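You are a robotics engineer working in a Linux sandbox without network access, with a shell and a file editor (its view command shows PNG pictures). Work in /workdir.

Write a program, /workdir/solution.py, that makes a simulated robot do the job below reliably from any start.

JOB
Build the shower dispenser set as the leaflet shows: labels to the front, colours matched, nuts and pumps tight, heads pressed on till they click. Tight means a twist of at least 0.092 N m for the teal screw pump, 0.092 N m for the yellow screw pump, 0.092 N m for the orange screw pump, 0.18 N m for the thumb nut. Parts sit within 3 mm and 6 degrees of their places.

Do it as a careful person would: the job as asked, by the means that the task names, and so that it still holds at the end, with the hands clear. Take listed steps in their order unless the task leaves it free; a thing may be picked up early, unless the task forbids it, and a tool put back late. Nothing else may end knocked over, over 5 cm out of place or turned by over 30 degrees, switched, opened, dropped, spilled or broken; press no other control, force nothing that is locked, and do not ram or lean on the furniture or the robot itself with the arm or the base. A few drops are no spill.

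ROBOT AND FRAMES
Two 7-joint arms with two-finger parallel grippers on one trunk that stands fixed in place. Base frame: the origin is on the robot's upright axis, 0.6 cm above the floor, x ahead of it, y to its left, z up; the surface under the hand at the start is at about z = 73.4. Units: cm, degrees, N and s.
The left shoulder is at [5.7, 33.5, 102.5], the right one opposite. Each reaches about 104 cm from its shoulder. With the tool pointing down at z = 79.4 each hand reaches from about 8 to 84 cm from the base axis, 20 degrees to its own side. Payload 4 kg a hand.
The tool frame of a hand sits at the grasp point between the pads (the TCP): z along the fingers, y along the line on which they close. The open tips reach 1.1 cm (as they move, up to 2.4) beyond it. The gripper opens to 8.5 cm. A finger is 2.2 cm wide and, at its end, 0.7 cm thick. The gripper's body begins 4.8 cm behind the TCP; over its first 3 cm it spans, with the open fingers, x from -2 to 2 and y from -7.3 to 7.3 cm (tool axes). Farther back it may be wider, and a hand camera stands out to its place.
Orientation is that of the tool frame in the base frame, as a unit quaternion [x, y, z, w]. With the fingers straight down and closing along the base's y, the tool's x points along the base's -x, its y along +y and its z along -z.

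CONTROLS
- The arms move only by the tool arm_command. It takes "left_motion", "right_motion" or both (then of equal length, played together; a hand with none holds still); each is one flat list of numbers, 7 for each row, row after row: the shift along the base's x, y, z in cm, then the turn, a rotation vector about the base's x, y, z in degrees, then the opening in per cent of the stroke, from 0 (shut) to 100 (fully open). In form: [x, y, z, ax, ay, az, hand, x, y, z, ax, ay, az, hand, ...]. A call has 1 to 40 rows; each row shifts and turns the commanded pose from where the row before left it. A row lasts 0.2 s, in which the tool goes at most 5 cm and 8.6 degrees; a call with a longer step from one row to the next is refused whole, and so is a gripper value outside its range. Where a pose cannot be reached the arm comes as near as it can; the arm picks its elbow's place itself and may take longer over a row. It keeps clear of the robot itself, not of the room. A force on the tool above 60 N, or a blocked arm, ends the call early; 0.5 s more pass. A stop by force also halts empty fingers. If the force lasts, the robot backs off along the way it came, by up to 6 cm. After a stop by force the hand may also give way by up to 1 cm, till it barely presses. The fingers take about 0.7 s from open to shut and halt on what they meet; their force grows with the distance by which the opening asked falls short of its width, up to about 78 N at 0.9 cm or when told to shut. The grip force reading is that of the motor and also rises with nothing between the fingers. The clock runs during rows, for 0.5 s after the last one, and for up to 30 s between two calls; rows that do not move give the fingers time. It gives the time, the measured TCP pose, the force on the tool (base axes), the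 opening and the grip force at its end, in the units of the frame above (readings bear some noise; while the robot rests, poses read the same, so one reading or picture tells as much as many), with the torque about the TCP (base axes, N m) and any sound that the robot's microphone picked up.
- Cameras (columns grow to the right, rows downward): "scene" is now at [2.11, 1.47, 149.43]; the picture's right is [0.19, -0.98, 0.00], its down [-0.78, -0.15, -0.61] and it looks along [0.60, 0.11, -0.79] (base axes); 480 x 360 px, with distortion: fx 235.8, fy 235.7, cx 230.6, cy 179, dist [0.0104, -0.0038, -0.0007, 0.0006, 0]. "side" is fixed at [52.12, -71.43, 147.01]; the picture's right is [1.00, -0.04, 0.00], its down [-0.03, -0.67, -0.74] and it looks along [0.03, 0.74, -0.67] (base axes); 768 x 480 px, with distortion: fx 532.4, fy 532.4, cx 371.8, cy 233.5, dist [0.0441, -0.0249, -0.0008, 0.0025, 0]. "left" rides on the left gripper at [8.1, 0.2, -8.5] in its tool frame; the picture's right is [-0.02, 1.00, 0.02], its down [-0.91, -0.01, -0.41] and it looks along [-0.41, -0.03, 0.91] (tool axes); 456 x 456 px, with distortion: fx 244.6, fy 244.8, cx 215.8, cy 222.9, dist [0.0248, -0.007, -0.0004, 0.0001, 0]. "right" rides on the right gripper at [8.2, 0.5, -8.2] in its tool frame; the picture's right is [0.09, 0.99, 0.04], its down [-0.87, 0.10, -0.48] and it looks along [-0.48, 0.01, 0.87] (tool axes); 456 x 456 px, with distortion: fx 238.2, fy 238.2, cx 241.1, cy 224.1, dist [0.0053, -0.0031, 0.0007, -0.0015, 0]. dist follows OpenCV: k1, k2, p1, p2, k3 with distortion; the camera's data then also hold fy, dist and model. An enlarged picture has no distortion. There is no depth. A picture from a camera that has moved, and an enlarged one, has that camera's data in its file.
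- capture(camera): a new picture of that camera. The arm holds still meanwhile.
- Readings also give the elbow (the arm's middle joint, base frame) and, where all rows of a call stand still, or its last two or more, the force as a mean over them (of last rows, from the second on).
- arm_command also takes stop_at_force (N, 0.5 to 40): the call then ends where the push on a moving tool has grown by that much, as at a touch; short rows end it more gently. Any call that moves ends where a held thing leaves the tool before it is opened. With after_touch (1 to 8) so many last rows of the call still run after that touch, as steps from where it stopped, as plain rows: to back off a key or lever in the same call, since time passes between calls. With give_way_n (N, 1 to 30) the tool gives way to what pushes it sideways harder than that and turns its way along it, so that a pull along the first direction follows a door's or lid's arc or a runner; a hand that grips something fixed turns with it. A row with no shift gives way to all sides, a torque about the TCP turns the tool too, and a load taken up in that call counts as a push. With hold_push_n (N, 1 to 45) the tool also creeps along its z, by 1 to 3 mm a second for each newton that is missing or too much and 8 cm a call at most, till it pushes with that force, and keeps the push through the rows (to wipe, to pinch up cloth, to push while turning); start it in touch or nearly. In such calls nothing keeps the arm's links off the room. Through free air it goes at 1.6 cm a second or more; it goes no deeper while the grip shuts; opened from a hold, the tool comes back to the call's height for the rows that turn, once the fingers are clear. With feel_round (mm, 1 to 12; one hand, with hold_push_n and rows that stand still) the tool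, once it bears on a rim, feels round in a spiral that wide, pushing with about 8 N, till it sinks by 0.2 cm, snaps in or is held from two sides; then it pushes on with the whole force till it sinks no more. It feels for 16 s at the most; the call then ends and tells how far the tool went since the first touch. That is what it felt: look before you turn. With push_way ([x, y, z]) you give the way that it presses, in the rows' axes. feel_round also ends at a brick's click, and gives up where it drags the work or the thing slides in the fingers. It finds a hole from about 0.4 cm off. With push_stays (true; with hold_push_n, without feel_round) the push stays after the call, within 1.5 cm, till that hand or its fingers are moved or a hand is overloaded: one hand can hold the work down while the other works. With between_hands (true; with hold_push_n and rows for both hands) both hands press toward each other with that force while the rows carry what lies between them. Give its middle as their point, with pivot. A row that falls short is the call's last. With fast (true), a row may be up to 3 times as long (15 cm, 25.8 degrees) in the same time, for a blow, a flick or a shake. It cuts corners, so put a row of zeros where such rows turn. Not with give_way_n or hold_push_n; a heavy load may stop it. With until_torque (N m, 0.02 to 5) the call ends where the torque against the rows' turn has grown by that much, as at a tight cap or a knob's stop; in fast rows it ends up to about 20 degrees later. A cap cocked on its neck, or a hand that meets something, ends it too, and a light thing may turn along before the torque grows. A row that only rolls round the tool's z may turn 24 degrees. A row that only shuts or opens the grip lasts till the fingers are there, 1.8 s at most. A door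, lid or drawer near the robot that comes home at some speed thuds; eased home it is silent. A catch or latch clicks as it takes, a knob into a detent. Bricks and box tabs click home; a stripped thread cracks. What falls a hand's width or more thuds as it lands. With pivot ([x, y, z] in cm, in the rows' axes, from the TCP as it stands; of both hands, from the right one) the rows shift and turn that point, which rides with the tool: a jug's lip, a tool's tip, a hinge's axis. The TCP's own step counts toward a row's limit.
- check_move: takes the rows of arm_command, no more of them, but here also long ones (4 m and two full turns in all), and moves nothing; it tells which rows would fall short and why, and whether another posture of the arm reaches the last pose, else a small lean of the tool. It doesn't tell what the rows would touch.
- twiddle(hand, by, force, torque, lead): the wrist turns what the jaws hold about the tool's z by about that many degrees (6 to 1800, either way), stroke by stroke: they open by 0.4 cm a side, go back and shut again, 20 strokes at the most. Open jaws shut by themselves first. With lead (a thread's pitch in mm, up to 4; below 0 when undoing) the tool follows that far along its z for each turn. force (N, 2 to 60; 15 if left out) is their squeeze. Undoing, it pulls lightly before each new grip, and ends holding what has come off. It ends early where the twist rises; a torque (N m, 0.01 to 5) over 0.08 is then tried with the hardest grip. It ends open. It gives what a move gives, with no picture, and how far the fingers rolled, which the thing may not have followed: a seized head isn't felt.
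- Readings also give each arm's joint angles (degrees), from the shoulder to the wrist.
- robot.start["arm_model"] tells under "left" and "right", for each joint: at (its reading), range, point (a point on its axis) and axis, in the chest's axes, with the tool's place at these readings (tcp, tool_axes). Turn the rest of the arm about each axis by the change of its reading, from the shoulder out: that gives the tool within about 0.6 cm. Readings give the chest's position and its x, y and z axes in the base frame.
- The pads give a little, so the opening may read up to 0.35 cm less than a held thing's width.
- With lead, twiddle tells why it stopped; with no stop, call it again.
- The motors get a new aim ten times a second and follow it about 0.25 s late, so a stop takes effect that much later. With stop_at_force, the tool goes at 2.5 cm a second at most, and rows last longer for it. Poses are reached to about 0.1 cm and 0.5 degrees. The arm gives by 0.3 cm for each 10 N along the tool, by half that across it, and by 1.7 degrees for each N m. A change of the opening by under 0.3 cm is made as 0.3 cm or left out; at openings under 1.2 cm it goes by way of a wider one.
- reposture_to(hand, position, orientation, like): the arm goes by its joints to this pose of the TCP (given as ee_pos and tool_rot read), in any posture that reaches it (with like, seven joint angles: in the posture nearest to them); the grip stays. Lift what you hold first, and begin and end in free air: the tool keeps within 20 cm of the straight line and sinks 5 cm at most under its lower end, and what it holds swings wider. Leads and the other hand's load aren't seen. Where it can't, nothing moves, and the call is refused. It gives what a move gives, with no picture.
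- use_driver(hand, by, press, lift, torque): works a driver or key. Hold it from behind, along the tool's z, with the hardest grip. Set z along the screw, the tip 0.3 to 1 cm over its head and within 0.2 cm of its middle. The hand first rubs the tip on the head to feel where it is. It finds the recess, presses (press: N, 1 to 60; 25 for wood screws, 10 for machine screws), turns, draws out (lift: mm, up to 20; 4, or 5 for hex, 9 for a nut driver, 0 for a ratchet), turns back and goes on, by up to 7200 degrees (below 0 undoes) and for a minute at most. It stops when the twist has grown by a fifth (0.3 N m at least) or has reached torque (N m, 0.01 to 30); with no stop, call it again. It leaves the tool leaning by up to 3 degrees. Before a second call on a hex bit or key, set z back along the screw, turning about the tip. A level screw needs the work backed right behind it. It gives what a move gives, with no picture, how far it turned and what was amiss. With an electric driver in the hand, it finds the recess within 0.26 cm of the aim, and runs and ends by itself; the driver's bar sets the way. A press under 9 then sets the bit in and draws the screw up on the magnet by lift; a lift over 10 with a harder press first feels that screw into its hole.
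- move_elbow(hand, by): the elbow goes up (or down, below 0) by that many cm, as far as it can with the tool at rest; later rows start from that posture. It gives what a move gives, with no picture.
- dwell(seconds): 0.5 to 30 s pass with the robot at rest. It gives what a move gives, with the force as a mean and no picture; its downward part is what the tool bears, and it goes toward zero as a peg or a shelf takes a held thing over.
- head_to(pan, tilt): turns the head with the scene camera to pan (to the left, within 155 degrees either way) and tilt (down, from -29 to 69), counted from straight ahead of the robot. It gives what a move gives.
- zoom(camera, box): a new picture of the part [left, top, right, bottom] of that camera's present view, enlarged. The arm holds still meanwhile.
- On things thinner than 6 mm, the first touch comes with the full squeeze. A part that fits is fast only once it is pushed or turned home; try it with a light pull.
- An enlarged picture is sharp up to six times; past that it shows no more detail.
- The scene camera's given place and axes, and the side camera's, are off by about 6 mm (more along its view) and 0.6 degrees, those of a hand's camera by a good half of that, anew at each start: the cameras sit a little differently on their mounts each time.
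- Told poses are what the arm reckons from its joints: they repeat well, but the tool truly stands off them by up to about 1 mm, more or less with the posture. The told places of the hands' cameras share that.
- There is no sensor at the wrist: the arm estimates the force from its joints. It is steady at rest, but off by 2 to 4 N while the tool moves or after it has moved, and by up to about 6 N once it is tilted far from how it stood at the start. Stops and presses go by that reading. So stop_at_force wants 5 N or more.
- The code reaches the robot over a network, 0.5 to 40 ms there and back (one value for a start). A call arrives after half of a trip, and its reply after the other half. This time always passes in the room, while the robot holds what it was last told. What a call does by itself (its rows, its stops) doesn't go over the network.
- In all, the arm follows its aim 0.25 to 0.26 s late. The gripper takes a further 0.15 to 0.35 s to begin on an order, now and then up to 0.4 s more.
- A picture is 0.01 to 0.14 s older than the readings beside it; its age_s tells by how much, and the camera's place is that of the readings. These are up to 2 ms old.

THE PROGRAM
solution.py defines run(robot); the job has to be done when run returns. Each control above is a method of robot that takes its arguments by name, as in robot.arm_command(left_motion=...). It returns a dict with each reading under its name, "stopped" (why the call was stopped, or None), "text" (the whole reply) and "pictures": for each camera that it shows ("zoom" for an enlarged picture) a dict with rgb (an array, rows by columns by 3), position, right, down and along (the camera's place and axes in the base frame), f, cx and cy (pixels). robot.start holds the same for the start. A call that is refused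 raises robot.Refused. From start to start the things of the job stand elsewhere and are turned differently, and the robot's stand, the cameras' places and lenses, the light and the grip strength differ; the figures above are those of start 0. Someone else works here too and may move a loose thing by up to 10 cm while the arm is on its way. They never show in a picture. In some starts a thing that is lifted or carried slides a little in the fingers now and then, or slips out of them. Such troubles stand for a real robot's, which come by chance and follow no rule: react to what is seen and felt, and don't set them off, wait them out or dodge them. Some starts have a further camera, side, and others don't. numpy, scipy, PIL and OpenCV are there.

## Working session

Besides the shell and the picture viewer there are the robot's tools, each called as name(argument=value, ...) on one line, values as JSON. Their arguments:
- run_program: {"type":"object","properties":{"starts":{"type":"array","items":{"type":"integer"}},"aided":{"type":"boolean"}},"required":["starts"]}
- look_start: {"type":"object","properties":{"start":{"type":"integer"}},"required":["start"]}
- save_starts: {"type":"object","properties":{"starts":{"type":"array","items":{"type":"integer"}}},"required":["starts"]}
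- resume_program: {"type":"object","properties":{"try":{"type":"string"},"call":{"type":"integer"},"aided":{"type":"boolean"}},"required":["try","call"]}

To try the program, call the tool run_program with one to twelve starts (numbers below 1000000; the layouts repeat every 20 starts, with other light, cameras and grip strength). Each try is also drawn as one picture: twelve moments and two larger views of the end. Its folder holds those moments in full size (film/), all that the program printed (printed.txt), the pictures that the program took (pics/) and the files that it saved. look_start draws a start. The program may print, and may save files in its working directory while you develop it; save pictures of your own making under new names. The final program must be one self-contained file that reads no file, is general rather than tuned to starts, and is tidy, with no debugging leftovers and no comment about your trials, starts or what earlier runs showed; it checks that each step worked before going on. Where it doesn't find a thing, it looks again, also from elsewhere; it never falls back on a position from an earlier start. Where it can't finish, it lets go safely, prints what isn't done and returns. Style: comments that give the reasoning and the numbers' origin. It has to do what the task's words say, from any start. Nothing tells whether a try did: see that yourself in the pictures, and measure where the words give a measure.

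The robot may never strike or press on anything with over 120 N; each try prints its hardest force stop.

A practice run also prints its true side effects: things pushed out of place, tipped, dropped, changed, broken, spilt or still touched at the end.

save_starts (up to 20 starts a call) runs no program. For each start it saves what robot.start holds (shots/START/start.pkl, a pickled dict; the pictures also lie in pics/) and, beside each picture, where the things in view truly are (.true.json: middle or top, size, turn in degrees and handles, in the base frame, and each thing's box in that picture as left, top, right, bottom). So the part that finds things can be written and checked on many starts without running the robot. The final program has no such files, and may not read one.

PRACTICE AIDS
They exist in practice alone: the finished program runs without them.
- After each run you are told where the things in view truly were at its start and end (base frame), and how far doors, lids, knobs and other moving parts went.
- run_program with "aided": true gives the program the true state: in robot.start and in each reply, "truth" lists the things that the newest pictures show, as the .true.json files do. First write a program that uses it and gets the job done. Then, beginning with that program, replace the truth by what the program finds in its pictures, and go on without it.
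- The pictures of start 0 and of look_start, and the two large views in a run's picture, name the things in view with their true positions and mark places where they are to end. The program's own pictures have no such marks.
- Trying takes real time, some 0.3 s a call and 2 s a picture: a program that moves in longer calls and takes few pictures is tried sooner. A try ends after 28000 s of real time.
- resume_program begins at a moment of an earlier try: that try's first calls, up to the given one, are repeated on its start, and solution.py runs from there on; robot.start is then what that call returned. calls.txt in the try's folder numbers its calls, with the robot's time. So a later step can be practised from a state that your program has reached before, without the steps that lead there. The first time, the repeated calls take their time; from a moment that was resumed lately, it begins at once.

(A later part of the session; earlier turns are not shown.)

```bash
cd /workdir && cat src/d_shapes.py src/e_find.py
```

```text
# ---------------------------------------------------------------- the things

def pads_shape(width):
    """The edges of both finger pads that the hand's own camera sees, in the tool frame."""
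    shape, tip = Shape(), tip_reach(width)
    heel, bend = tip - 3.75, tip - 0.5
    for side in (-1, 1):
        face, seam, back = (side * (width / 2 + depth) for depth in (0, 0.16, 0.665))
        for x, y in ((1.095, seam), (1.095, back), (-1.11, face)):
            shape.line((x, y, heel), (x, y, bend), 20)
        shape.line((-0.6, face, tip), (0.6, face, tip), 10)
        shape.line((0.595, face, bend), (0.595, back, bend), 10, 1, 0.5, (1, 0, 1))
        shape.line((1.095, seam, heel), (1.095, back, heel), 10)
        shape.line((-1.11, face, heel), (-1.11, seam, heel), 3)
    return shape


@functools.cache
def hand_balls(width):
    """Balls (rows of centre and radius) that cover the fingers, their links, the wrist and the camera."""
    tip, half = tip_reach(width), width / 2
    rods = [((0, 0, -11), (0, 0, -14), 4.2), ((0, 0, -17), (0, 0, -31), 5.0),
            ((8.3, 0, -10), (7, 0, -13), 3.0), ((6, -2.5, -18), (6, 2.5, -18), 3.0)]
    for side in (-1, 1):
        rods.append(((0, side * (half + 0.55), tip - 1.4), (0, side * (half + 0.85), tip - 3.6), 0.62))
        for x in (-0.75, 0, 0.75):
            rods.append(((x, side * (half + 0.33), tip - 0.4), (x, side * (half + 0.33), tip - 3.6), 0.35))
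        for x in (-0.8, 0.8):
            knuckle = (x, side * (half + 2.3), tip - 5.2)
            rods += [((x, side * (half + 1), tip - 4.8), knuckle, 0.9), (knuckle, (x, side * 5.8, -8), 0.9)]
    return np.array([[*centre, radius] for a, b, radius in rods
                     for centre in np.linspace(a, b, int(norm(np.subtract(a, b)) / radius / 1.3) + 2)])


def hand_shape(width):
    """What the gripper hides from its camera, in the tool frame."""
    shape, tip = Shape(), tip_reach(width)
    shape.box(3.7, 4.2, -31.0, -7.5)
    for side in (-1, 1):
        shape.box(1.1, 0.34, tip - 3.8, tip, (0, side * (width / 2 + 0.33)))
        shape.box(0.8, 0.75, tip - 3.8, tip - 0.5, (0, side * (width / 2 + 0.75)))
        shape.box(1.9, 1.7, -8.0, tip - 3.8, (0, side * (width / 2 + 1.7)))
    return shape


# The parts' measures (cm) were taken from close pictures of a set whose stand is 25.14 cm long.
# Sets differ by one common factor, which is fitted on the stand. Each frame has its origin in
# the middle of the part's foot, and the front toward -y.
PLATE = 0.98                # top of the stand's plate: floor of the pockets and of the dish's frame
DISH_Y, ROW_Y = -2.906, 2.81
PITCH, POST_X = 6.19, 11.026
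DISH_FLOOR = 0.38
BAR_SEAT, BAR_THICK, STUD_TOP = 9.96, 0.5, 11.5
NECK_TOP = 10.81
RACK_TOP, REST_TOP = 9.87, 1.4
STEM_TOP, TUBE = 3.29, 8.5
PUMP_SEAT, HEAD_SEAT = 10.53, 12.92


def walls(shape, half_x, half_y, thick, top, at=(0, 0)):
    """Four walls round a hollow with these inner half sides."""
    for side in (-1, 1):
        shape.box(half_x + thick, thick / 2, 0, top, (at[0], at[1] + side * (half_y + thick / 2)))
        shape.box(thick / 2, half_y + thick, 0, top, (at[0] + side * (half_x + thick / 2), at[1]))


def lattice(xs, ys, zs):
    return np.array(list(itertools.product(xs, ys, zs)), float)


def stand_shape():
    """The floor is as dark as the stand, which is told from it by the bare table all round."""
    shape = Shape(lattice((-11.7, -10, 10, 11.7), (-5, -3, -1, 1, 5), [PLATE]),
                  np.vstack([lattice((-15.5, 15.5), (-5, 0, 5), [0]), lattice((-12, -6, 0, 6, 12), (-9, 9), [0])]))
    shape.frame(12.57, 5.894, PLATE, (40, 24), rounding=0.19)
    shape.frame(12.57, 5.894, 0, (20, 12), rounding=0.19, facing=-1, weight=0.5)
    shape.box(12.47, 5.8, 0.05, PLATE - 0.04)
    shape.frame(8.8, 2.205, 1.17, (20, 8), (0, DISH_Y), 0.4)
    shape.frame(9.08, 2.485, 1.35, (20, 8), (0, DISH_Y), 0.4)
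    walls(shape, 8.8, 2.205, 0.28, 1.17, (0, DISH_Y))
    for x in (-PITCH, 0, PITCH):
        shape.frame(2.576, 2.576, 3.49, (8, 8), (x, ROW_Y), 0.6)
        shape.frame(2.278, 2.278, 3.336, (8, 8), (x, ROW_Y), 0.4)
        walls(shape, 2.278, 2.278, 0.298, 3.336, (x, ROW_Y))
    for x in (-POST_X, POST_X):
        shape.drum(0.573, PLATE, BAR_SEAT, 20, (x, ROW_Y))
        shape.ring(0.573, BAR_SEAT, 16, (x, ROW_Y))
        shape.drum(0.293, BAR_SEAT, STUD_TOP - 0.1, 6, (x, ROW_Y))
        shape.ring(0.19, STUD_TOP, 8, (x, ROW_Y))
    return shape


def dish_shape():
    shape = Shape(lattice(np.linspace(-8, 8, 9), (-1.4, 0, 1.4), [0.9]), lattice((-8, -4, 0, 4, 8), (-5, 5), [0]))
    shape.frame(8.703, 2.131, 1.37, (40, 16))
    shape.frame(8.41, 1.835, 1.27, (40, 16), weight=0.7)
    shape.frame(8.675, 2.1, 0.03, (30, 12), weight=0.5)
    shape.frame(8.41, 1.835, DISH_FLOOR, (30, 12), weight=0.4)
    walls(shape, 8.41, 1.835, 0.28, 1.27)
    shape.box(8.41, 1.835, 0, DISH_FLOOR)
    return shape


def grid_shape():
    shape = Shape(lattice(np.linspace(-7.8, 7.8, 9), (-1.248, 0, 1.248), [1.3]))
    for y in (-1.248, 0, 1.248):
        shape.frame(8.26, 0.47, 1.33, (20, 8), (0, y))
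        shape.frame(8.26, 0.47, 0.42, (14, 4), (0, y), 0.4)
        shape.box(8.26, 0.47, 0.42, 1.33, (0, y))
    for x in (-6.73, 6.73):
        shape.frame(0.56, 1.77, 0.02, (4, 8), (x, 0), 0.5)
        shape.box(0.56, 1.77, 0, 0.42, (x, 0))
        for y in (-0.624, 0.624):       # the battens as they show between the slats
            shape.frame(0.56, 0.06, 0.42, (0, 6), (x, y))
    return shape


def bar_shape():
    shape = Shape(lattice((-11.8, -9.5, -8.3, -3.1, 3.1, 8.3, 9.5, 11.8), (-1.3, 0, 1.3), [BAR_THICK]),
                  lattice((-12, -6, 0, 6, 12), (-4.5, 4.5), [0]))
    shape.frame(12.266, 1.92, BAR_THICK, (50, 14))
    shape.frame(12.266, 1.92, 0, (40, 10), weight=0.5)
    shape.box(12.266, 1.92, 0, BAR_THICK)
    for x in (-PITCH, 0, PITCH):
        shape.ring(1.252, BAR_THICK, 30, (x, 0))
    for x in (-POST_X, POST_X):
        shape.ring(0.358, BAR_THICK, 16, (x, 0))
    return shape


def flask_shape():
    shape = Shape(np.vstack([lattice((-1.3, 0, 1.3), (-1.3, 0, 1.3), [8.8]), lattice((-1.3, 1.3), (-1.3, 1.3), [1])]))
    half, rounding, shoulder = 2.21, 0.66, 8.98
    flat = half - rounding
    shape.frame(half, half, shoulder, (12, 12), rounding=rounding)
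    shape.frame(half, half, 0, (8, 8), rounding=rounding, facing=-1, weight=0.4)
    for x, y in itertools.product((-flat, flat), repeat=2):
        shape.line((x, y, rounding), (x, y, shoulder - rounding), 20, 1, rounding, (x, y, 0))
    shape.box(half, flat, rounding, shoulder - rounding)
    shape.box(flat, half, rounding, shoulder - rounding)
    shape.box(flat, flat, 0, shoulder)
    shape.drum(1.165, shoulder, NECK_TOP, 8)
    shape.ring(1.128, NECK_TOP, 24)
    shape.ring(0.912, NECK_TOP, 24)
    return shape


def nut_shape():
    shape = Shape(lattice((-0.55, 0.55), (-0.55, 0.55), (0.3, 1.1)))
    shape.drum(1.18, 0, 1.16, 6)
    for z, weight in ((1.16, 1.0), (0, 0.5)):
        shape.ring(1.2, z, 48, weight=weight)
        shape.ring(0.396, z, 24, weight=weight)
    return shape


def pump_shape():
    shape = Shape(lattice((-0.8, 0.8), (-0.8, 0.8), (0.4, 1.3)))
    shape.drum(1.43, 0, 1.54, 8)
    shape.drum(1.252, 1.54, 1.74, 0)
    shape.ring(1.43, 0, 48, weight=0.6)
    shape.ring(1.43, 1.54, 48)
    shape.ring(1.252, 1.74, 48, weight=0.4)
    shape.drum(0.39, 1.74, STEM_TOP - 0.1, 10)
    shape.ring(0.39, 1.74, 16)
    shape.ring(0.39, STEM_TOP - 0.1, 16, weight=0.6)
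    shape.drum(0.55, -1.6, 0, 4, weight=0.6)
    shape.drum(0.22, -TUBE, -2.0, 14, weight=0.6)
    shape.ring(0.22, -TUBE, 4, weight=0.4)
    return shape


def head_shape():
    shape = Shape(np.vstack([lattice((-0.55, 0.55), (-0.55, 0.55), (0.4, 1.6)), lattice([0], (-1.7, -2.3, -2.9), [1.4])]))
    shape.drum(1.053, 0, 1.70, 8)
    shape.drum(0.917, 1.70, 1.83, 0)
    shape.ring(1.053, 0, 40, weight=0.5)
    shape.ring(0.53, 0, 16, weight=0.5)
    shape.ring(1.053, 1.70, 40, weight=0.5)
    shape.ring(0.917, 1.83, 40)
    for x, z in itertools.product((-1, 1), repeat=2):
        shape.line((0.238 * x, -1.2, 1.37 + 0.153 * z), (0.238 * x, -3.15, 1.37 + 0.153 * z), 14, 1, 0.12, (x, 0, z))
    for z in (-1, 1):
        shape.line((-0.238, -3.15, 1.37 + 0.153 * z), (0.238, -3.15, 1.37 + 0.153 * z), 5, 1, 0.12, (0, -1, z))
    shape.box(0.33, 1.11, 1.125, 1.615, (0, -2.11))
    return shape


def rack_shape():
    shape = Shape(lattice((-8.5, -3.1, 3.1, 8.5), (-1.5, 0, 1.5), [RACK_TOP]))
    for half_y, foot, top in ((3.33, 0, 0.97), (2.1, 9.16, RACK_TOP)):
        shape.frame(9.19, half_y, top, (30, 10))
        shape.frame(9.19, half_y, foot, (20, 6), weight=0.5)
        shape.box(9.19, half_y, foot, top)
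    for x in (-1, 1):
        shape.box(0.49, 2.1, 0, RACK_TOP, (8.7 * x, 0))
        for y in (-2.1, 2.1):
            shape.line((9.19 * x, y, 1), (9.19 * x, y, 9.2), 12)
            shape.line((8.21 * x, y, 1), (8.21 * x, y, 9.2), 12)
    return shape


def rest_shape():
    """The wooden rest on which the lock bar is laid out."""
    shape = Shape(lattice((-9.65, 9.65), (-2.5, 0, 2.5), [REST_TOP]))
    for x in (-9.65, 9.65):
        shape.frame(0.6, 3.1, REST_TOP, (6, 20), (x, 0))
        shape.box(0.6, 3.1, 0, REST_TOP, (x, 0))
    shape.frame(9.05, 0.8, 0.45, (30, 0))
    shape.box(9.05, 0.8, 0, 0.45)
    return shape


def leaflet_shape():
    """The board lies in the x-y plane, its lower edge along x."""
    shape = Shape(np.vstack([lattice((-17, -2, 18), (2, 5, 8), [0]), lattice((-13.5, -4.5, 4.5), [23.5], [0])]))
    shape.frame(19.72, 14.1, 0, (40, 30), (0, 14.1))
    shape.frame(6.8, 3.15, 0, (24, 12), (9.5, 4.3))        # the dark view from above
    shape.box(19.72, 14.1, -4, 0, (0, 14.1))
    return shape


def carton_shape():
    """The carton of refill pouches: purple, but for a label over the lower part of its front."""
    shape = Shape(lattice((-5, -2.5, 0, 2.5, 5), (-3, 0, 2.5), [14.5]))
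    for z, weight in ((0, 0.5), (15.6, 1.0)):
        shape.frame(6.63, 3.75, z, (14, 10), weight=weight)
    for x, y in itertools.product((-6.63, 6.63), (-3.75, 3.75)):
        shape.line((x, y, 0), (x, y, 15.6), 14)
    shape.line((-6.63, -3.75, 12.5), (6.63, -3.75, 12.5), 14)
    shape.box(6.63, 3.75, 0, 15.6)
    return shape


# ---------------------------------------------------------------- finding things

TABLE_RGB = np.array([0.76, 0.72, 0.61])
# Lowest and highest hue, saturation and value, once the picture is scaled to give the table that colour.
PAINTS = {
    "teal": ((140, 0.24, 0.2), (215, 2, 2)),
    "yellow": ((44, 0.36, 0.35), (85, 2, 2)),
    "orange": ((5, 0.47, 0.4), (42, 2, 2)),
    "brass": ((25, 0.4, 0.25), (60, 2, 2)),
    "wood": ((28, 0.29, 0.45), (56, 0.57, 2)),
    "purple": ((235, 0.15, 0.1), (335, 2, 2)),
    "black": ((-99, -1, 0.08), (999, 0.3, 0.46)),
    "grey": ((-99, -1, 0.5), (999, 0.17, 2)),
    "white": ((-99, -1, 0.68), (999, 0.15, 2)),
}
PAINT_BLEND = np.array([12, 0.06, 0.12])    # the widths over which a paint fades out at those limits


class Paints(dict):
    """For each paint, a map of how much each pixel looks like it (0 to 1).

    Every camera has its own colour cast, so colours are judged against that of the bare table.
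    """

    def __init__(self, rgb, table_rgb):
        super().__init__()
        scaled = (rgb * TABLE_RGB / np.maximum(table_rgb, 1)).astype(np.float32)
        self.hsv = cv2.cvtColor(cv2.GaussianBlur(scaled, (0, 0), 1.0), cv2.COLOR_RGB2HSV)

    def __missing__(self, paint):
        low, high = PAINTS[paint]
        inside = np.minimum(self.hsv - low, high - self.hsv) / PAINT_BLEND
        self[paint] = np.clip(inside + 0.5, 0, 1).prod(2).astype(np.float32)
        return self[paint]

    def tint(self, pixels):
        """The median colour at these pixels, as a vector: its direction is the hue, its length the saturation."""
        columns, rows = pixels.astype(int).T
        return np.median([saturation * heading(hue) for hue, saturation, _ in self.hsv[rows, columns]], 0)


def median_colour(views, points):
    return np.median(np.vstack([sample(view.rgb, view.project(points))[view.shows(points)] for view in views]), 0)


def painted(view, paint, points):
    """How much the view shows the paint at each of these points; 0 where it doesn't show the point."""
    return sample(view.paints[paint], view.project(points)) * view.shows(points)


def rated(body, views, doubt, paint):
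    """The body fitted to the views, and a score: the share of its edges found, less if it lacks its paint or is mostly hidden."""
    body, _ = align(body, views, doubt, paint=paint)
    seen, whole = np.sum([(body.trace(view)[3], body.shape.outline(body.local(view.pose.p))[2]) for view in views], 2).T
    shares = np.array([polish(body, [view], np.zeros(7), body.pose.p, np.zeros(7))[1] for view in views])
    # A false fit may lie on other things' edges in some views, but not in all: the harmonic mean heeds the worst.
    share = 1 / np.average(1 / (shares + 0.02), weights=seen * (shares > 0) + 1e-6) - 0.02
    colour = max(painted(view, paint, body(body.shape.core)).mean() for view in views)
    return body, share * np.sqrt(colour) * min(1, 1.6 * seen.sum() / max(whole.sum(), 1))


def likeliest(guesses, count, period):
    """The best few of these pairs of score and pose, none of them close to a better one."""
    poses = []
    for score, pose in sorted(guesses, key=lambda guess: -guess[0]):
        if len(poses) == count or score < 0.3:
            break
        if all(norm(pose.p - other.p) > 3 or angle_between(pose, other, period) > 25 for other in poses):
            poses.append(pose)
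    return poses


def level_guesses(body, span, paint, views, feet):
    """Scores and poses of the body, turned by up to `span` and set on these places, wherever its paint shows.

    `feet` gives the places for a spacing.
    """
    radius = norm((body.corners - body.middle)[:, :2]).max()
    step = np.clip(radius / 10, 0.4, 2.0)
    spots = feet(step) + (body.middle[2] - body.foot) * UP
    nearby = [cv2.dilate(view.paints[paint], np.ones((9, 9), np.uint8), iterations=1 + int(2 * step)) for view in views]
    spots = spots[np.any([sample(near, view.project(spots)) > 0.5 for near, view in zip(nearby, views)], 0)]
    shown = np.array([view.shows(spots) for view in views])
    tiles = np.round(spots[:, :2] / 20) @ [1, 1000]      # within 20 cm a thing looks much the same
    for tile, yaw in itertools.product(np.unique(tiles[shown.any(0)]), np.arange(0, span or 1, np.degrees(1.5 * step / radius))):
        chosen = (tiles == tile) & shown.any(0)
        places = spots[chosen]
        pose = body.pose.turned(yaw * UP, body.middle).moved(places.mean(0) - body.middle)
        changes = np.pad(places - places.mean(0), ((0, 0), (0, 4)))
        scores = np.average([match(body.at(pose), view.behind([]), changes, pose.p, 0.6 * step, paint, most=80)
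                             for view in views], 0, shown[:, chosen])
        for k in np.argsort(-scores)[:40]:
            yield scores[k], pose.moved(changes[k, :3])


def painted_spots(paint, views, cells, free):
    """The middle of the largest lump of these free cells that the views agree to have this paint, if there is one."""
    shown = sum(view.shows(cells) for view in views)
    coloured = sum(painted(view, paint, cells) > 0.4 for view in views)
    lumps, count = ndimage.label((coloured == shown) & (shown > 1) & free)
    return [cells[lumps == 1 + np.bincount(lumps.ravel())[1:].argmax()].mean(0)] if count else []


def tumbled_guesses(body, lies, paint, views, middle):
    """Scores and poses of the body about this middle: in its usual lies, and turned any way."""
    turns = [turn(yaw * UP) @ turn(lie) for lie in ((0, 0, 0), *lies) for yaw in range(0, 360, 12)]
    changes = np.random.default_rng(0).uniform(-1, 1, (80, 7)) * [1.2, 1.2, 2, 0, 0, 0, 0]
    blur = 0.08 * norm(body.corners - body.middle).max()
    for R in [*turns, *Rotation.random(400, 0).as_matrix()]:
        guess = body.at(Pose(middle - body.at(Pose(R=R)).middle, R))
        scores = np.mean([match(guess, view.behind([]), changes, middle, blur, paint, most=60) for view in views], 0)
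        yield scores.max(), guess.pose.moved(changes[scores.argmax(), :3])
```

```bash
cd /workdir && cat src/c_edges.py; cat dev/log.py dev/x1.py dev/x3.py dev/x4.py dev/aid.py dev/common.py mk lg lg2
```

```text
# ---------------------------------------------------------------- edge models

class Shape:
    """A thing in its own frame: points on its edges, and solids that hide what lies behind them."""

    def __init__(self, core=None, halo=None):
        self.core, self.halo = core, halo       # points that show the thing's own colour, and points that must not
        self.samples = np.zeros((0, 11))        # place, direction, outward way, rounding, weight
        self.boxes, self.drums = [], []

    def _add(self, places, ways, weight, rounding=0.0, outward=(0, 0, 0)):
        count = len(places)
        for side in {rounding, -rounding}:
            columns = [places, np.broadcast_to(ways, (count, 3)), np.broadcast_to(outward, (count, 3)),
                       np.full((count, 1), side), np.full((count, 1), weight)]
            self.samples = np.vstack([self.samples, np.hstack(columns)])

    def line(self, a, b, count, weight=1.0, rounding=0.0, outward=(0, 0, 0)):
        """A straight edge. With a rounding, a to b is the axis of a rod whose outline is meant."""
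        a, b = np.array(a, float), np.array(b, float)
        places = a + np.outer((np.arange(count) + 0.7) / (count + 0.4), b - a)
        self._add(places, unit(b - a), weight, rounding, unit(np.array(outward, float)))

    def frame(self, half_x, half_y, z, counts, at=(0, 0), weight=1.0, rounding=0.0, facing=1):
        """Four level edges; rounded ones belong to the top (facing 1) or the foot (-1) of a block."""
        half_x, half_y, z = half_x - rounding, half_y - rounding, z - facing * rounding
        x, y = at
        for s in (-1, 1):
            self.line((x - half_x, y + s * half_y, z), (x + half_x, y + s * half_y, z), counts[0],
                      weight, rounding, (0, s, facing))
            self.line((x + s * half_x, y - half_y, z), (x + s * half_x, y + half_y, z), counts[1],
                      weight, rounding, (s, 0, facing))

    def ring(self, radius, z, count, at=(0, 0), weight=1.0):
        angles = 2 * np.pi * np.arange(count) / count
        spokes = np.stack([np.cos(angles), np.sin(angles), 0 * angles], 1)
        self._add(spokes * radius + [*at, z], np.cross(UP, spokes), weight)

    def box(self, half_x, half_y, foot, top, at=(0, 0)):
        self.boxes.append(np.array([[at[0] - half_x, at[1] - half_y, foot], [at[0] + half_x, at[1] + half_y, top]]))

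    def drum(self, radius, foot, top, count, at=(0, 0), weight=1.0):
        """An upright cylinder: a solid, and its two flanks as edges."""
        self.drums.append((np.array(at, float), radius, foot, top))
        self.line((*at, foot), (*at, top), count, weight, radius)

    def holding(self, other, place):
        """This shape with another one added at a place."""
        shape = Shape(self.core, self.halo)
        shape.samples = np.vstack([self.samples, other.samples + np.pad(place, (0, 8))])
        shape.boxes = self.boxes + [box + place for box in other.boxes]
        shape.drums = self.drums + [(at + place[:2], radius, foot + place[2], top + place[2])
                                    for at, radius, foot, top in other.drums]
        return shape

    def hides(self, points, eye, swell=-0.03):
        """Which points have one of the solids, grown by `swell`, between them and the eye."""
        ray = eye - points
        ray[np.abs(ray) < 1e-9] = 1e-9
        hidden = np.zeros(len(points), bool)

        def crosses(low, high):
            a, b = (low - swell - points) / ray, (high + swell - points) / ray
            return np.maximum(np.minimum(a, b).max(1), 0) < np.minimum(np.maximum(a, b).min(1), 1)

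        if not (self.boxes or self.drums) or not crosses(*self.corners[[0, -1]]).any():
            return hidden
        for low, high in self.boxes:
            hidden |= crosses(low, high)
        for at, radius, foot, top in self.drums:
            off, flat = points[:, :2] - at, (ray[:, :2] ** 2).sum(1)
            nearest = -(off * ray[:, :2]).sum(1) / flat
            half = np.sqrt(np.maximum(nearest ** 2 - ((off ** 2).sum(1) - (radius + swell) ** 2) / flat, 0))
            a, b = (foot - swell - points[:, 2]) / ray[:, 2], (top + swell - points[:, 2]) / ray[:, 2]
            enter = np.maximum(np.maximum(nearest - half, np.minimum(a, b)), 0)
            hidden |= enter < np.minimum(np.minimum(nearest + half, np.maximum(a, b)), 1)
        return hidden

    def distance(self, points):
        """From each point to the nearest solid, below 0 inside one."""
        beyond = [np.maximum(low - points, points - high) for low, high in self.boxes]
        beyond += [np.stack([norm(points[:, :2] - at) - radius, foot - points[:, 2], points[:, 2] - top], 1)
                   for at, radius, foot, top in self.drums]
        beyond = np.array(beyond)
        return (norm(np.maximum(beyond, 0)) + np.minimum(beyond.max(2), 0)).min(0)

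    def corners(self):
        """The corners of the box round all solids."""
        ends = np.vstack(self.boxes + [[[*(at - radius), foot], [*(at + radius), top]] for at, radius, foot, top in self.drums])
        return np.array(list(itertools.product(*zip(ends.min(0), ends.max(0)))))

    def outline(self, eye):
        """Places, directions and weights of the edges as seen from the eye; hidden ones weigh nothing."""
        places, ways, outward = self.samples[:, 0:3], self.samples[:, 3:6], self.samples[:, 6:9]
        rounding, weights = self.samples[:, 9:10], self.samples[:, 10]
        offset = rounding * unit(np.cross(ways, eye - places))
        outermost = (offset * outward).sum(1) >= 0.7 * norm(offset) * norm(outward)
        places = places + offset
        return places, ways, weights * (outermost & ~self.hides(places, eye))


class Body:
    """A shape at a pose and a size."""

    def __init__(self, shape, pose, size=1.0):
        self.shape, self.pose, self.size = shape, pose, size

    def __call__(self, points):
        return self.pose(np.asarray(points, float) * self.size)

    def local(self, points):
        return self.pose.inv()(points) / self.size

    def at(self, pose):
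        return Body(self.shape, pose, self.size)

    @property
    def corners(self):
        return self(self.shape.corners)

    def distance(self, points):
        return self.shape.distance(self.local(points)) * self.size

    @property
    def middle(self):
        return self(self.shape.core.mean(0))

    @property
    def foot(self):
        """The height of its lowest point."""
        edges = self.shape.samples
        level = norm((edges[:, 3:6] @ self.pose.R.T)[:, :2])
        return (self(edges[:, :3])[:, 2] - self.size * abs(edges[:, 9]) * level).min()

    def around(self, margin):
        return np.vstack([self.corners + margin * way for way in np.vstack([np.eye(3), -np.eye(3)])])

    def put_on(self, z):
        return self.at(self.pose.raised(z - self.foot))

    def hides(self, points, eye, swell):
        return self.shape.hides(self.local(points), self.local(eye), swell)

    def trace(self, view):
        """The edges in a view: places, pixels, normals in the picture and weights (0 where hidden)."""
        places, ways, weights = self.shape.outline(self.local(view.pose.p))
        places = self(places)
        pixels = view.project(places)
        along = unit(view.project(places + 0.01 * ways @ self.pose.R.T) - pixels)
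        weights[weights > 0] *= view.shows(places[weights > 0])
        return places, pixels, along[:, ::-1] * [1, -1], weights


def sample(image, pixels):
    """Values of an image at an array of pixel places, 0 outside it."""
    flat = np.asarray(pixels, np.float32).reshape(-1, 2)
    count = len(flat)
    rows = np.resize(flat, (count // 1024 + 1, 1024, 2))        # remap wants a map of modest sides
    values = cv2.remap(image, rows, None, cv2.INTER_LINEAR)
    return values.reshape(-1, *image.shape[2:])[:count].reshape(pixels.shape[:-1] + image.shape[2:])


class Edges:
    """Colour gradients of a picture, with the level below which they are only grain."""

    def __init__(self, rgb):
        smooth = cv2.GaussianBlur(rgb.astype(np.float32), (0, 0), 0.8)
        self.dx = cv2.Sobel(smooth, cv2.CV_32F, 1, 0, scale=1 / 8)
        self.dy = cv2.Sobel(smooth, cv2.CV_32F, 0, 1, scale=1 / 8)
        self.grain = 1.0 + 1.5 * float(np.median(norm(self.dx[::4, ::4])))
        self.fields = {}

    def nearest(self, pixels, normals, reach):
        """Along each normal: the way to the likeliest edge within reach, and its clearness (0 to 1)."""
        steps = np.arange(-np.ceil(reach) - 1, np.ceil(reach) + 2)
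        along = normals[:, ::-1] * [1, -1]
        spots = (pixels[:, None, None] + steps[:, None, None] * normals[:, None, None]
                 + np.array([-2.0, 0, 2.0])[:, None] * along[:, None, None])
        dx, dy = sample(self.dx, spots).mean(2), sample(self.dy, spots).mean(2)
        across = norm(dx * normals[:, None, :1] + dy * normals[:, None, 1:])
        askew = norm(dx * along[:, None, :1] + dy * along[:, None, 1:])[:, 1:-1]
        before, peak, after = across[:, :-2], across[:, 1:-1], across[:, 2:]
        clear = peak ** 2 / (peak ** 2 + (1.5 * self.grain) ** 2) * ((peak >= before) & (peak > after))
        # A sharpened picture rings beside strong edges, so much weaker neighbours count for less.
        clear *= (askew < 0.5 * peak) * np.minimum(1, 3 * peak / (peak.max(1, keepdims=True) + 1e-6))
        best = np.argmax(clear * np.exp(-(steps[1:-1] / reach) ** 2), 1)
        rows = np.arange(len(best))
        a, b, c = before[rows, best], peak[rows, best], after[rows, best]
        return steps[best + 1] + np.clip((c - a) / np.maximum(2 * (2 * b - a - c), 1e-6), -1, 1), clear[rows, best]

    def field(self, blur):
        """Thin edges as vectors at twice their angle, spread by `blur` pixels and at most 1 long."""
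        if 0 not in self.fields:
            xx, yy, xy = (self.dx ** 2).sum(2), (self.dy ** 2).sum(2), (self.dx * self.dy).sum(2)
            doubled = np.dstack([xx - yy, 2 * xy])
            power = norm(doubled)
            angle = np.arctan2(doubled[..., 1], doubled[..., 0]) / 2
            here = np.dstack(np.meshgrid(*map(np.arange, power.shape[::-1])))
            normal = np.dstack([np.cos(angle), np.sin(angle)])
            ridge = (power >= sample(power, here + normal)) & (power > sample(power, here - normal))
            self.fields[0] = (doubled * (ridge / (power + (2 * self.grain) ** 2))[..., None]).astype(np.float32)
        blur = 1.25 ** round(np.log(max(blur, 1.0)) / np.log(1.25))     # few steps, as each is kept
        if blur not in self.fields:
            spread = cv2.GaussianBlur(self.fields[0], (0, 0), blur) * np.float32(blur * 2.5)
            self.fields[blur] = spread / np.maximum(norm(spread), 1)[..., None]
        return self.fields[blur]


# ---------------------------------------------------------------- fitting a body to pictures
#
# A "doubt" lists how far off a first guess may be: shifts along x, y, z (cm), turns about
# x, y, z (degrees) and the size (a fraction). A zero keeps that figure as it is.

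def changed(body, change, pivot):
    return Body(body.shape, body.pose.turned(change[3:6], pivot).moved(change[:3]), body.size * (1 + change[6]))


def pixels_per_cm(view, places):
    return view.f / max(float(np.median((places - view.pose.p) @ view.pose.R[:, 2])), 1.0)


def match(body, view, changes, pivot, blur, paint=None, most=160):
    """How well the body, changed in each of these ways, lies on edges (and on its own colour)."""
    places, _, normals, weights = body.trace(view)
    chosen = np.flatnonzero(weights)
    if len(chosen) < 8:
        return np.zeros(len(changes))
    chosen = chosen[np.linspace(0, len(chosen) - 1, min(most, len(chosen))).astype(int)]
    turns = Rotation.from_rotvec(changes[:, 3:6], degrees=True).as_matrix().transpose(0, 2, 1)

    def spots(points):
        grown = (points - body.pose.p) * (1 + changes[:, 6, None, None]) + body.pose.p
        return view.project((grown - pivot) @ turns + pivot + changes[:, None, :3])

    x, y = normals[chosen].T
    field = sample(view.edges.field(blur * pixels_per_cm(view, places[chosen])), spots(places[chosen]))
    agreement = np.maximum(field[..., 0] * (x * x - y * y) + field[..., 1] * 2 * x * y, 0)
    score = agreement @ weights[chosen] / weights[chosen].sum()
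    if paint:
        score = (score + sample(view.paints[paint], spots(body(body.shape.core))).mean(1)) / 2
        if body.shape.halo is not None:
            score -= sample(view.paints[paint], spots(body(body.shape.halo))).mean(1) / 2
    return score


def search(body, views, doubt, pivot, paint, count=1200):
    """The best few poses within the doubt: random tries, narrowed round the best as the blur shrinks."""
    radius = np.percentile(norm(body(body.shape.samples[:, :3]) - pivot), 80)
    lever = np.array([1, 1, 1, *[np.radians(radius)] * 3, radius])      # cm that a unit of each change moves an edge
    finest = 1.2 / max(pixels_per_cm(view, body.pose.p[None]) for view in views)
    blur = max((doubt * lever).max() / 7, finest)
    random = np.random.default_rng(0)
    changes = np.vstack([np.zeros(7), random.uniform(-1, 1, (2 * count, 7)) * doubt])
    for _ in range(2 + int(np.log(blur / finest) / np.log(1.6) + 0.99)):
        scores = sum(match(body, view, changes, pivot, max(blur, finest), paint) for view in views)
        best = []
        for change in changes[np.argsort(-scores)[:300]]:
            if len(best) < 12 and all(norm((change - other) * lever) > blur for other in best):
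                best.append(change)
        steps = random.normal(size=(count, 7)) * np.minimum(doubt / 2, blur / lever) * random.uniform(0.3, 1.3, (count, 1))
        changes = np.clip(np.vstack([best, np.resize(best, (count, 7)) + steps]), -1.3 * doubt, 1.3 * doubt)
        blur = max(blur / 1.6, 0.7 * finest)
    distinct = [change for change in best if norm((change - best[0]) * lever) > 2.5 * finest]
    return best[:1] + distinct[:2]


def misfits(body, view, reach):
    """Compare the body's edges with the nearest ones in the view. For each visible edge point, returns its place,
    its misfit, what a shift of the point along x, y and z does to that, its weight and the clearness of its edge.
    """
    places, pixels, normals, weights = body.trace(view)
    places, pixels, normals, weights = (a[weights > 0] for a in (places, pixels, normals, weights))
    if len(places) < 8:
        return np.zeros((0, 3)), np.zeros(0), np.zeros((0, 3)), np.zeros(0), np.zeros(0)
    miss, clear = view.edges.nearest(pixels, normals, reach)
    slant = -((pixels - view.centre) * normals).sum(1, keepdims=True)
    pull = np.hstack([view.f * normals, slant]) @ view.pose.R.T / ((places - view.pose.p) @ view.pose.R[:, 2:])
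    # One unit of misfit: a pixel, or the 0.02 cm to which models and arm poses are good.
    unit_miss = max(1.0, 0.02 * pixels_per_cm(view, places))
    return places, miss / unit_miss, pull / unit_miss, weights, clear
< truncated lines 284-317 >
...   pivot = body.pose.p if pivot is None else np.asarray(pivot, float)
    return max((polish(body, views, doubt, pivot, change) for change in search(body, views, doubt, pivot, paint)),
               key=lambda fitted: fitted[1])


def adjust_cameras(body, cameras):
    """Fit a body on the table and the hand cameras' mounts together.

    Each camera comes as its views of its own pads and of the body. The pads fix its place, but its aim only
    to 0.3 degrees; views of one body from all round fix the aim. Returns the body, and each camera's
    correction in its tool frame.
    """
    # The unknowns: a change of the body, one of each camera, and the arm's own error at each view.
    doubt = np.r_[[1, 1, 1, 0, 0, 2, 0.03], ([0.5] * 6 + [0]) * len(cameras),
                  [0.03] * 3 * sum(len(views) for _, views in cameras)]
    change = np.zeros(len(doubt))

    def correction(k):
        return Pose(change[7 * k:7 * k + 3], turn(change[7 * k + 3:7 * k + 6]))

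    for reach in (5, 4, 3, 2, 2, 2):
        now, terms, column = changed(body, change[:7], body.pose.p), [], 7 + 7 * len(cameras)
        for k, (pad_views, views) in enumerate(cameras, 1):
            for view in pad_views + views:
                of_body, seen = view in views, copy.copy(view)
                seen.pose = view.tool @ correction(k) @ view.tool.inv() @ view.pose
                if of_body:
                    seen.pose = seen.pose.moved(change[column:column + 3])
                places, misses, pull, weights, clear = misfits(now if of_body else Body(pads_shape(view.width), view.tool), seen, reach)
                rows = np.zeros((len(places), len(change)))
                rows[:, 7 * k:7 * k + 7] = -effects(view.tool.inv()(places), pull @ view.tool.R, 0, 0)
                if of_body:
                    rows[:, :7], rows[:, column:column + 3] = effects(places, pull, now.pose.p, now.pose.p), -pull
                    column += 3
                terms.append((rows, misses, weights * clear * (1 if of_body else 0.3)))
        change, _ = robust_step(*map(np.concatenate, zip(*terms)), reach, doubt, change)
    return changed(body, change[:7], body.pose.p), [correction(k + 1) for k in range(len(cameras))]

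np.set_printoptions(precision=2,suppress=True,linewidth=200)
import sys, traceback
_align=align; _N=[0]; _CALLS=[0]
def _draw(v,*bs):
    k=2 if v.rgb.shape[1]<700 else 1
    im=cv2.resize((255*(v.rgb/255.)**0.75).astype(np.uint8),None,fx=k,fy=k,interpolation=cv2.INTER_CUBIC)
    for b in bs:
        if b is None: continue
        _,pix,_,w=b.trace(v)
        for p in pix[w>0]: cv2.circle(im,tuple(int(x) for x in np.round(((p+.5)*k-.5)*16)),10*k,(255,0,0),-1,cv2.LINE_AA,4)
    return im
def align(body,views,doubt,pivot=None,paint=None):
    t=time.process_time(); b,q=_align(body,views,doubt,pivot,paint)
    who=sys._getframe(1).f_code.co_name
    if views[0].tool is None or who=='rated': return b,q
    _N[0]+=1
    print('   fit%03d %s q=%.2f'%(_N[0],who,q),'d',step_between(body.pose,b.pose),'at',b.pose.p,'yaw %.1f size %.3f %.1fs'%(b.pose.yaw,b.size,time.process_time()-t))
    cv2.imwrite('fit%03d.jpg'%_N[0],np.hstack([_draw(v,b) for v in views[:4]])[...,::-1])
    return b,q
_adj=adjust_cameras
def adjust_cameras(body,cams):
    b,c=_adj(body,cams); print('adjust z %.2f size %.4f'%(b.pose.p[2],b.size),[turn_of(x.R) for x in c]); return b,c
_call=Link.call
VERBOSE=[False]
def _logged(self,name,**a):
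    r=_call(self,name,**a); _CALLS[0]+=1
    if name not in('zoom','capture'):
        odd=[l for l in r['text'].split('\n') if not l.startswith(('t:','left_','right_','chest','head pan','left joints allow','right joints allow'))]
        side=a.get('hand') or ('left' if 'left_motion' in a else 'right')
        if odd or VERBOSE[0]: print('   #%d t=%.0f %s'%(_CALLS[0],r.get('t',0),name),{k:v for k,v in a.items() if 'motion' not in k},side[0],r.get(side+'_ee_pos'),'F',r.get(side+'_contact_force'),'M',r.get(side+'_moment'),'w',r.get(side+'_grip_width'),r.get(side+'_gripper_force'),' | '.join(odd).replace("the force on the tool changed by as much as was asked; the commanded pose now lies on the row's line, as far along as the tool got",'force'))
    return r
Link.call=_logged
def spy(cls,name,after):
    f=getattr(cls,name)
    def g(self,*a,**k):
        r=f(self,*a,**k); after(self,r,*a); return r
    setattr(cls,name,g)
def pp(p): return '%s yaw %.0f tilt %.0f'%(p.p,p.yaw,p.tilt)
_V={}
spy(Lookout,'overview',lambda s,r:_V.update(over=r))
def _survey(s,r):
    _N[0]+=1; v=_V['over']
    cv2.imwrite('fit%03d.jpg'%_N[0],_draw(v,*s.bench.bodies())[...,::-1]); pickle.dump(dumpv(v),open('over%03d.pkl'%_N[0],'wb'))
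    print('survey fit%03d'%_N[0],s.order,'missing',[t.name for t in s.bench.things if t.body is None],'doubtful',[t.name for t in s.doubtful])
spy(Lookout,'survey',_survey)
_unw=Arm.unwind
def _u(s,h):
    a=s.reading('joint angles'); _unw(s,h); print('UNWIND',s.side,a,s.reading('joint angles'))
Arm.unwind=_u
spy(Lookout,'locate_lying',lambda s,r,t,views,fallen,*a:print('%s(%d) %.2f'%(t.name,fallen,best_of(r)[1]),end='; '))
spy(Lookout,'recognise',lambda s,r,*a:print('best %.2f'%r[1],end='; '))
spy(Lookout,'tell_colours',lambda s,r,views:_V.update(views=views))
def _inspect(s,r,part,region,seat,least):
    if not any(s.viewpoints(np.r_[region.mean(0)[:2],s.bench.table],[22])): return
    _N[0]+=1; cv2.imwrite('fit%03d.jpg'%_N[0],np.hstack([_draw(v,r) for v in _V['views']])[...,::-1])
    pickle.dump(([dumpv(v) for v in _V['views']],part.name,region,state(s)),open('insp%03d.pkl'%_N[0],'wb'))
    print('inspect fit%03d'%_N[0],part.name,r and pp(r.pose))
spy(Lookout,'inspect',_inspect)
spy(Bench,'route',lambda s,r,arm,end:arm.load and print('   route',[tuple(int(x) for x in p.p-[0,0,s.table]) for p in [arm.pose]+r]))
spy(Lookout,'label_votes',lambda s,r,part,v:print('   votes',r,[round(float(f),2) for _,_,f in s.faces_shown(part.body,v.pose.p,v.shows)]))
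spy(Bench,'plan_move',lambda s,g,part,goals,*a:print('plan',part.name,g.arm.side,'cost %.1f w %.1f lean %.0f'%(g.cost,g.width,180-g.tool.tilt),'' if g.goal in goals else 'RELAY','to',pp(g.goal)))
spy(Bench,'plan_screwing',lambda s,r,*a:print('screw',r[0].arm.side,r[1],'lean %.0f'%(180-r[0].tool.tilt)))
spy(Job,'nip_up',lambda s,r,*a:print('   nip went %.0f twist %.2f'%r,'turned',[round(t.turned) for t in s.bench.things if t.turned]))
spy(Job,'lower',lambda s,r,arm,k,seat:print('   lower',r,step_between(s.aim(arm,seat),arm.pose),arm.reading('contact_force')))
spy(Job,'press_on',lambda s,r,arm,aim:print('   press',r,step_between(aim,arm.pose),arm.reading('contact_force')))
spy(Job,'sits',lambda s,r,part,place,*a:a or print('check',part.name,r,pp(s.seat_pose(Pose(place)).inv()@part.body.pose)))
def state(job):
    b=job.bench; f=lambda x:None if x is None else (x.pose.p,x.pose.R,x.size)
    return dict(top=b.top,table=b.table,stand=f(b.stand),order=job.order,things={p.name:(f(p.body),p.turned) for p in b.things},doubtful=[t.name for t in job.doubtful],last=job.last_seen,
      arms=[(a.correction.p,a.correction.R,a.told_mount.p,a.told_mount.R,a.opening,f(a.load),a.source and (a.source.p,a.source.R)) for a in job.arms],calls=_CALLS[0],
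      now={k:v for k,v in job.link.now.items() if k!='pictures'})
def save(job,tag):
    pickle.dump(state(job),open(f'state_{tag}.pkl','wb'))
    print('== saved',tag,'call',_CALLS[0],'t',job.link.now['t'])
def restore(robot,path,d=None):
    import os
    d=d or pickle.load(open(path,'rb')); now=dict(robot.start)
    robot.start.update(pickle.load(open(os.path.dirname(path)+'/start.pkl','rb'))); job=Job(robot); job.link.now.update(d['now']); job.link.now.update({k:v for k,v in now.items() if k!='pictures'})
    g=lambda sh,x:None if x is None else Body(sh,Pose(x[0],x[1]),x[2])
    b=job.bench; b.table=d['table']; b.top=d['top']; job.order=d['order']; job.last_seen=d['last']; shape=STAND.shape
    for name,place in job.steps():
        if name not in d['things']: shape=shape.holding(job.things[name].kind.shape,np.array(place)); b.things.remove(job.things[name])
    b.stand=g(shape,d['stand']); job.doubtful={job.things[n] for n in d['doubtful']}
    d['things'].setdefault('rest',(None,0))
    for p in b.things: p.body=g(p.kind.shape,d['things'][p.name][0]); p.turned=d['things'][p.name][1]
    left=[job.things[n] for n,_ in job.steps() if n in d['things']]
    for a,x in zip(job.arms,d['arms']):
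        a.correction=Pose(x[0],x[1]); a.told_mount=Pose(x[2],x[3]); a.opening=x[4]; a.load=None if x[5] is None else g(left[0].kind.shape,x[5]); a.source=x[6] and Pose(*x[6])
    _CALLS[0]=d['calls']
    return job
def quiet():
    sys.stdout=open('log.txt','w',buffering=1)
def say(*a):
    print(*a); print(*a,file=sys.__stderr__)
_inst=Job.install; _SB=[]
def _install(self,part,place):
    try: _inst(self,part,place)
    except Setback as e:
        _SB.append(f'{part.name}: {e}'); print('SETBACK',''.join(traceback.format_tb(e.__traceback__)[-3:]).replace('\n',' ')[:600])
        if isinstance(e,Slip): self.last_seen=e.place
        save(self,'sb%d'%len(_SB)); raise
    save(self,part.name.replace(' ','_'))
Job.install=_install
def finish(job,only=None):
    t0=time.time(); pickle.dump({k:v for k,v in job.link.robot.start.items()},open('start.pkl','wb'))
    try:
        if job.order is None: job.get_ready(); save(job,'ready')
        for name,place in job.steps():
            if job.things[name] in job.bench.things:
                job.persist(job.things[name],place)
                if name==only: break
        for a in job.arms: job.park(a)
        say('DONE',_SB,'%.0fs'%(time.time()-t0))
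    except Exception as e:
        print(traceback.format_exc()); say('FAILED',repr(e),_SB)
def run(robot):
    quiet(); finish(Job(robot))
def run(robot):
    quiet()
    job=restore(robot,'/workdir/runs/021_start6/state_first_thumb_nut.pkl')
    cur=[None]
    c0=Link.call
    def c1(self,name,**a):
        r=c0(self,name,**a)
        if name=='arm_command' and cur[0] is not None:
            side='left' if 'left_motion' in a else 'right'; m=np.array(a[side+'_motion']).reshape(-1,7)
            ts=[t for t in r.get('truth',[]) if ('nut' in t['name'] or 'screw' in t['name']) and norm(np.array(t['centre'][:2])-cur[0][:2])<1]
            st=[t for t in r.get('truth',[]) if 'stand' in t['name']]
            arm=job.arms[side=='right']
            print('%4d dz %.1f rz %6.1f op %3.0f| yaw %7.2f z %.2f'%(_CALLS[0],m[:,2].sum(),m[:,5].sum(),m[-1,6],yaw_and_lean(arm.pose)[0],arm.pose.p[2]),'F',r[side+'_contact_force'],'Mz',r[side+'_moment'][2],'w',r[side+'_grip_width'],r[side+'_gripper_force'],[(t['yaw'],t['foot_top_z'][0]) for t in ts],[t['yaw'] for t in st],'STOP' if r['stopped'] else '',r.get('heard',''))
        return r
    Link.call=c1
    s0=Job.screw
    def s1(self,part,at_hand):
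        cur[0]=part.body.pose.p
        arm=s0(self,part,at_hand); w=part.body.size*part.kind.holds[0][2]
        for k in range(2):
            print('-- again'); arm.swivel(arm.pose.p,40)
            press=np.array([0,0,-0.6,0,0,0])
            arm.grip(0)
            if k==0: arm.send([press])
            for _ in range(6): arm.swivel(arm.pose.p,-2.5)
            arm.send([np.zeros(6)]*3)
            if k==0: arm.send([-press])
            arm.send([np.zeros(6)]*3)
            arm.grip(w+0.8); arm.send([np.zeros(6)]*3)
        cur[0]=None
        return arm
    Job.screw=s1
    finish(job,'teal pump')
HIGH=False
def run(robot):
    quiet(); job=Job(robot); t0=time.time(); pickle.dump(dict(robot.start),open('start.pkl','wb'))
    rng=np.random.default_rng(int(abs(robot.start['left_ee_pos'][0]*100+robot.start['pictures']['scene']['f']*1000)))
    dropped=set(); ins=Job.insert; res=[]
    def insert(self,arm,part,seat):
        if part.name in dropped: return ins(self,arm,part,seat)
        dropped.add(part.name)
        end=self.aim(arm,seat.raised(part.kind.entry+1.5))
        for o in self.arms:
            if o is not arm: self.park(o)
        way=[self.bench.cruising(arm,arm.pose),self.bench.cruising(arm,end)] if HIGH else self.bench.route(arm,end)
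        rows=arm.rows_through(way,2.0)+[np.zeros(6)]*3; k=int(rng.uniform(0.3 if HIGH else 0.05,1)*(len(rows)-4))
        if k>30: arm.send(rows[:k-5]); rows=rows[k-5:]; k=5
        op=min(100,(arm.width+1.5)/8.5*100)
        self.link.call('arm_command',**{arm.side+'_motion':[float(x) for i,r in enumerate(rows[:k+3]) for x in (*r,op if i>=k else 0)]})
        print('DROP',part.name,arm.pose.p-[0,0,self.bench.table],'from end',norm((end.p-arm.pose.p)[:2]))
        arm.load=None; arm.opening=op*.085
        raise Slip('dropped',arm.pose.p)
    Job.insert=insert
    try:
        job.get_ready(); save(job,'ready'); bad=[]
        for name,place in job.steps():
            c=name.split()[0]
            if (c+' flask' in bad) or (c+' pump' in bad) or ('nut' in name and 'lock bar' in bad) or (name=='bamboo grid' and bad): continue
            n=len(_SB)
            try: job.persist(job.things[name],place,4)
            except Setback:
                bad.append(name); job.clear_hands(job.things[name])
            res+=[x for x in _SB[n:] if 'dropped' not in x]
        for a in job.arms: job.park(a)
        say('END bad',bad,res,'%.0fs'%(time.time()-t0))
    except Exception as e:
        print(traceback.format_exc()); say('FAILED',repr(e),_SB)

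import sys
NAMES={'drip dish':'drip dish','bamboo drip grid':'bamboo grid','lock bar':'lock bar','shampoo refill flask':'teal flask','conditioner refill flask':'yellow flask','shower gel refill flask':'orange flask'}
for c in COLOURS: NAMES[c+' screw pump']=c+' pump'; NAMES[c+' pump head']=c+' head'
def tpose(t):
    p=upright([*t['centre'][:2],t['foot_top_z'][0]],t['yaw'])
    if 'head' in t['name']: p=p@Pose([0,(t['size'][1]-t['size'][0])/2,0])
    if 'screw' in t['name']: p=p.raised(t['size'][2]*(1-3.29/11.8))
    return p

import pickle, time
def dumpv(v):
    return dict(rgb=v.rgb,f=v.f,cx=v.centre[0],cy=v.centre[1],p=v.pose.p,R=v.pose.R,tp=None if v.tool is None else v.tool.p,tR=None if v.tool is None else v.tool.R,w=v.width)
def loadv(d):
    return View(d,Pose(d['p'],d['R']),None if d['tp'] is None else Pose(d['tp'],d['tR']),d['w'])
def cube(c,r):
    return np.array(c)+np.array(list(itertools.product((-1,1),repeat=3)))*r
#!/bin/sh
cd /workdir; if [ -z "$1" ]; then cat src/*.py > solution.py; else cat src/*.py dev/common.py dev/aid.py dev/log.py dev/$1.py > solution.py; fi; python -c "import solution"
#!/bin/sh
# lg run tail-lines
grep -v "^  File\|^    \S\|^Traceback" runs/$1/log.txt | sed 's/^SETBACK.*/SETBACK/; s/ size [0-9.]* / /; s/  */ /g' | tail -${2:-40} | cut -c1-${3:-330}
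#!/bin/sh
# lg2 run from-pattern to-pattern
sed -n "/$2/,/$3/p" runs/$1/log.txt | grep -v "^  File\|^    \S\|^Traceback\|^SETBACK\|refit_stand\|see_stand\| check q" | sed 's/ size [0-9.]* / /; s/  */ /g; s/; the commanded pose is now the measured one//; s/arm_command //' | cut -c1-${4:-230}
```

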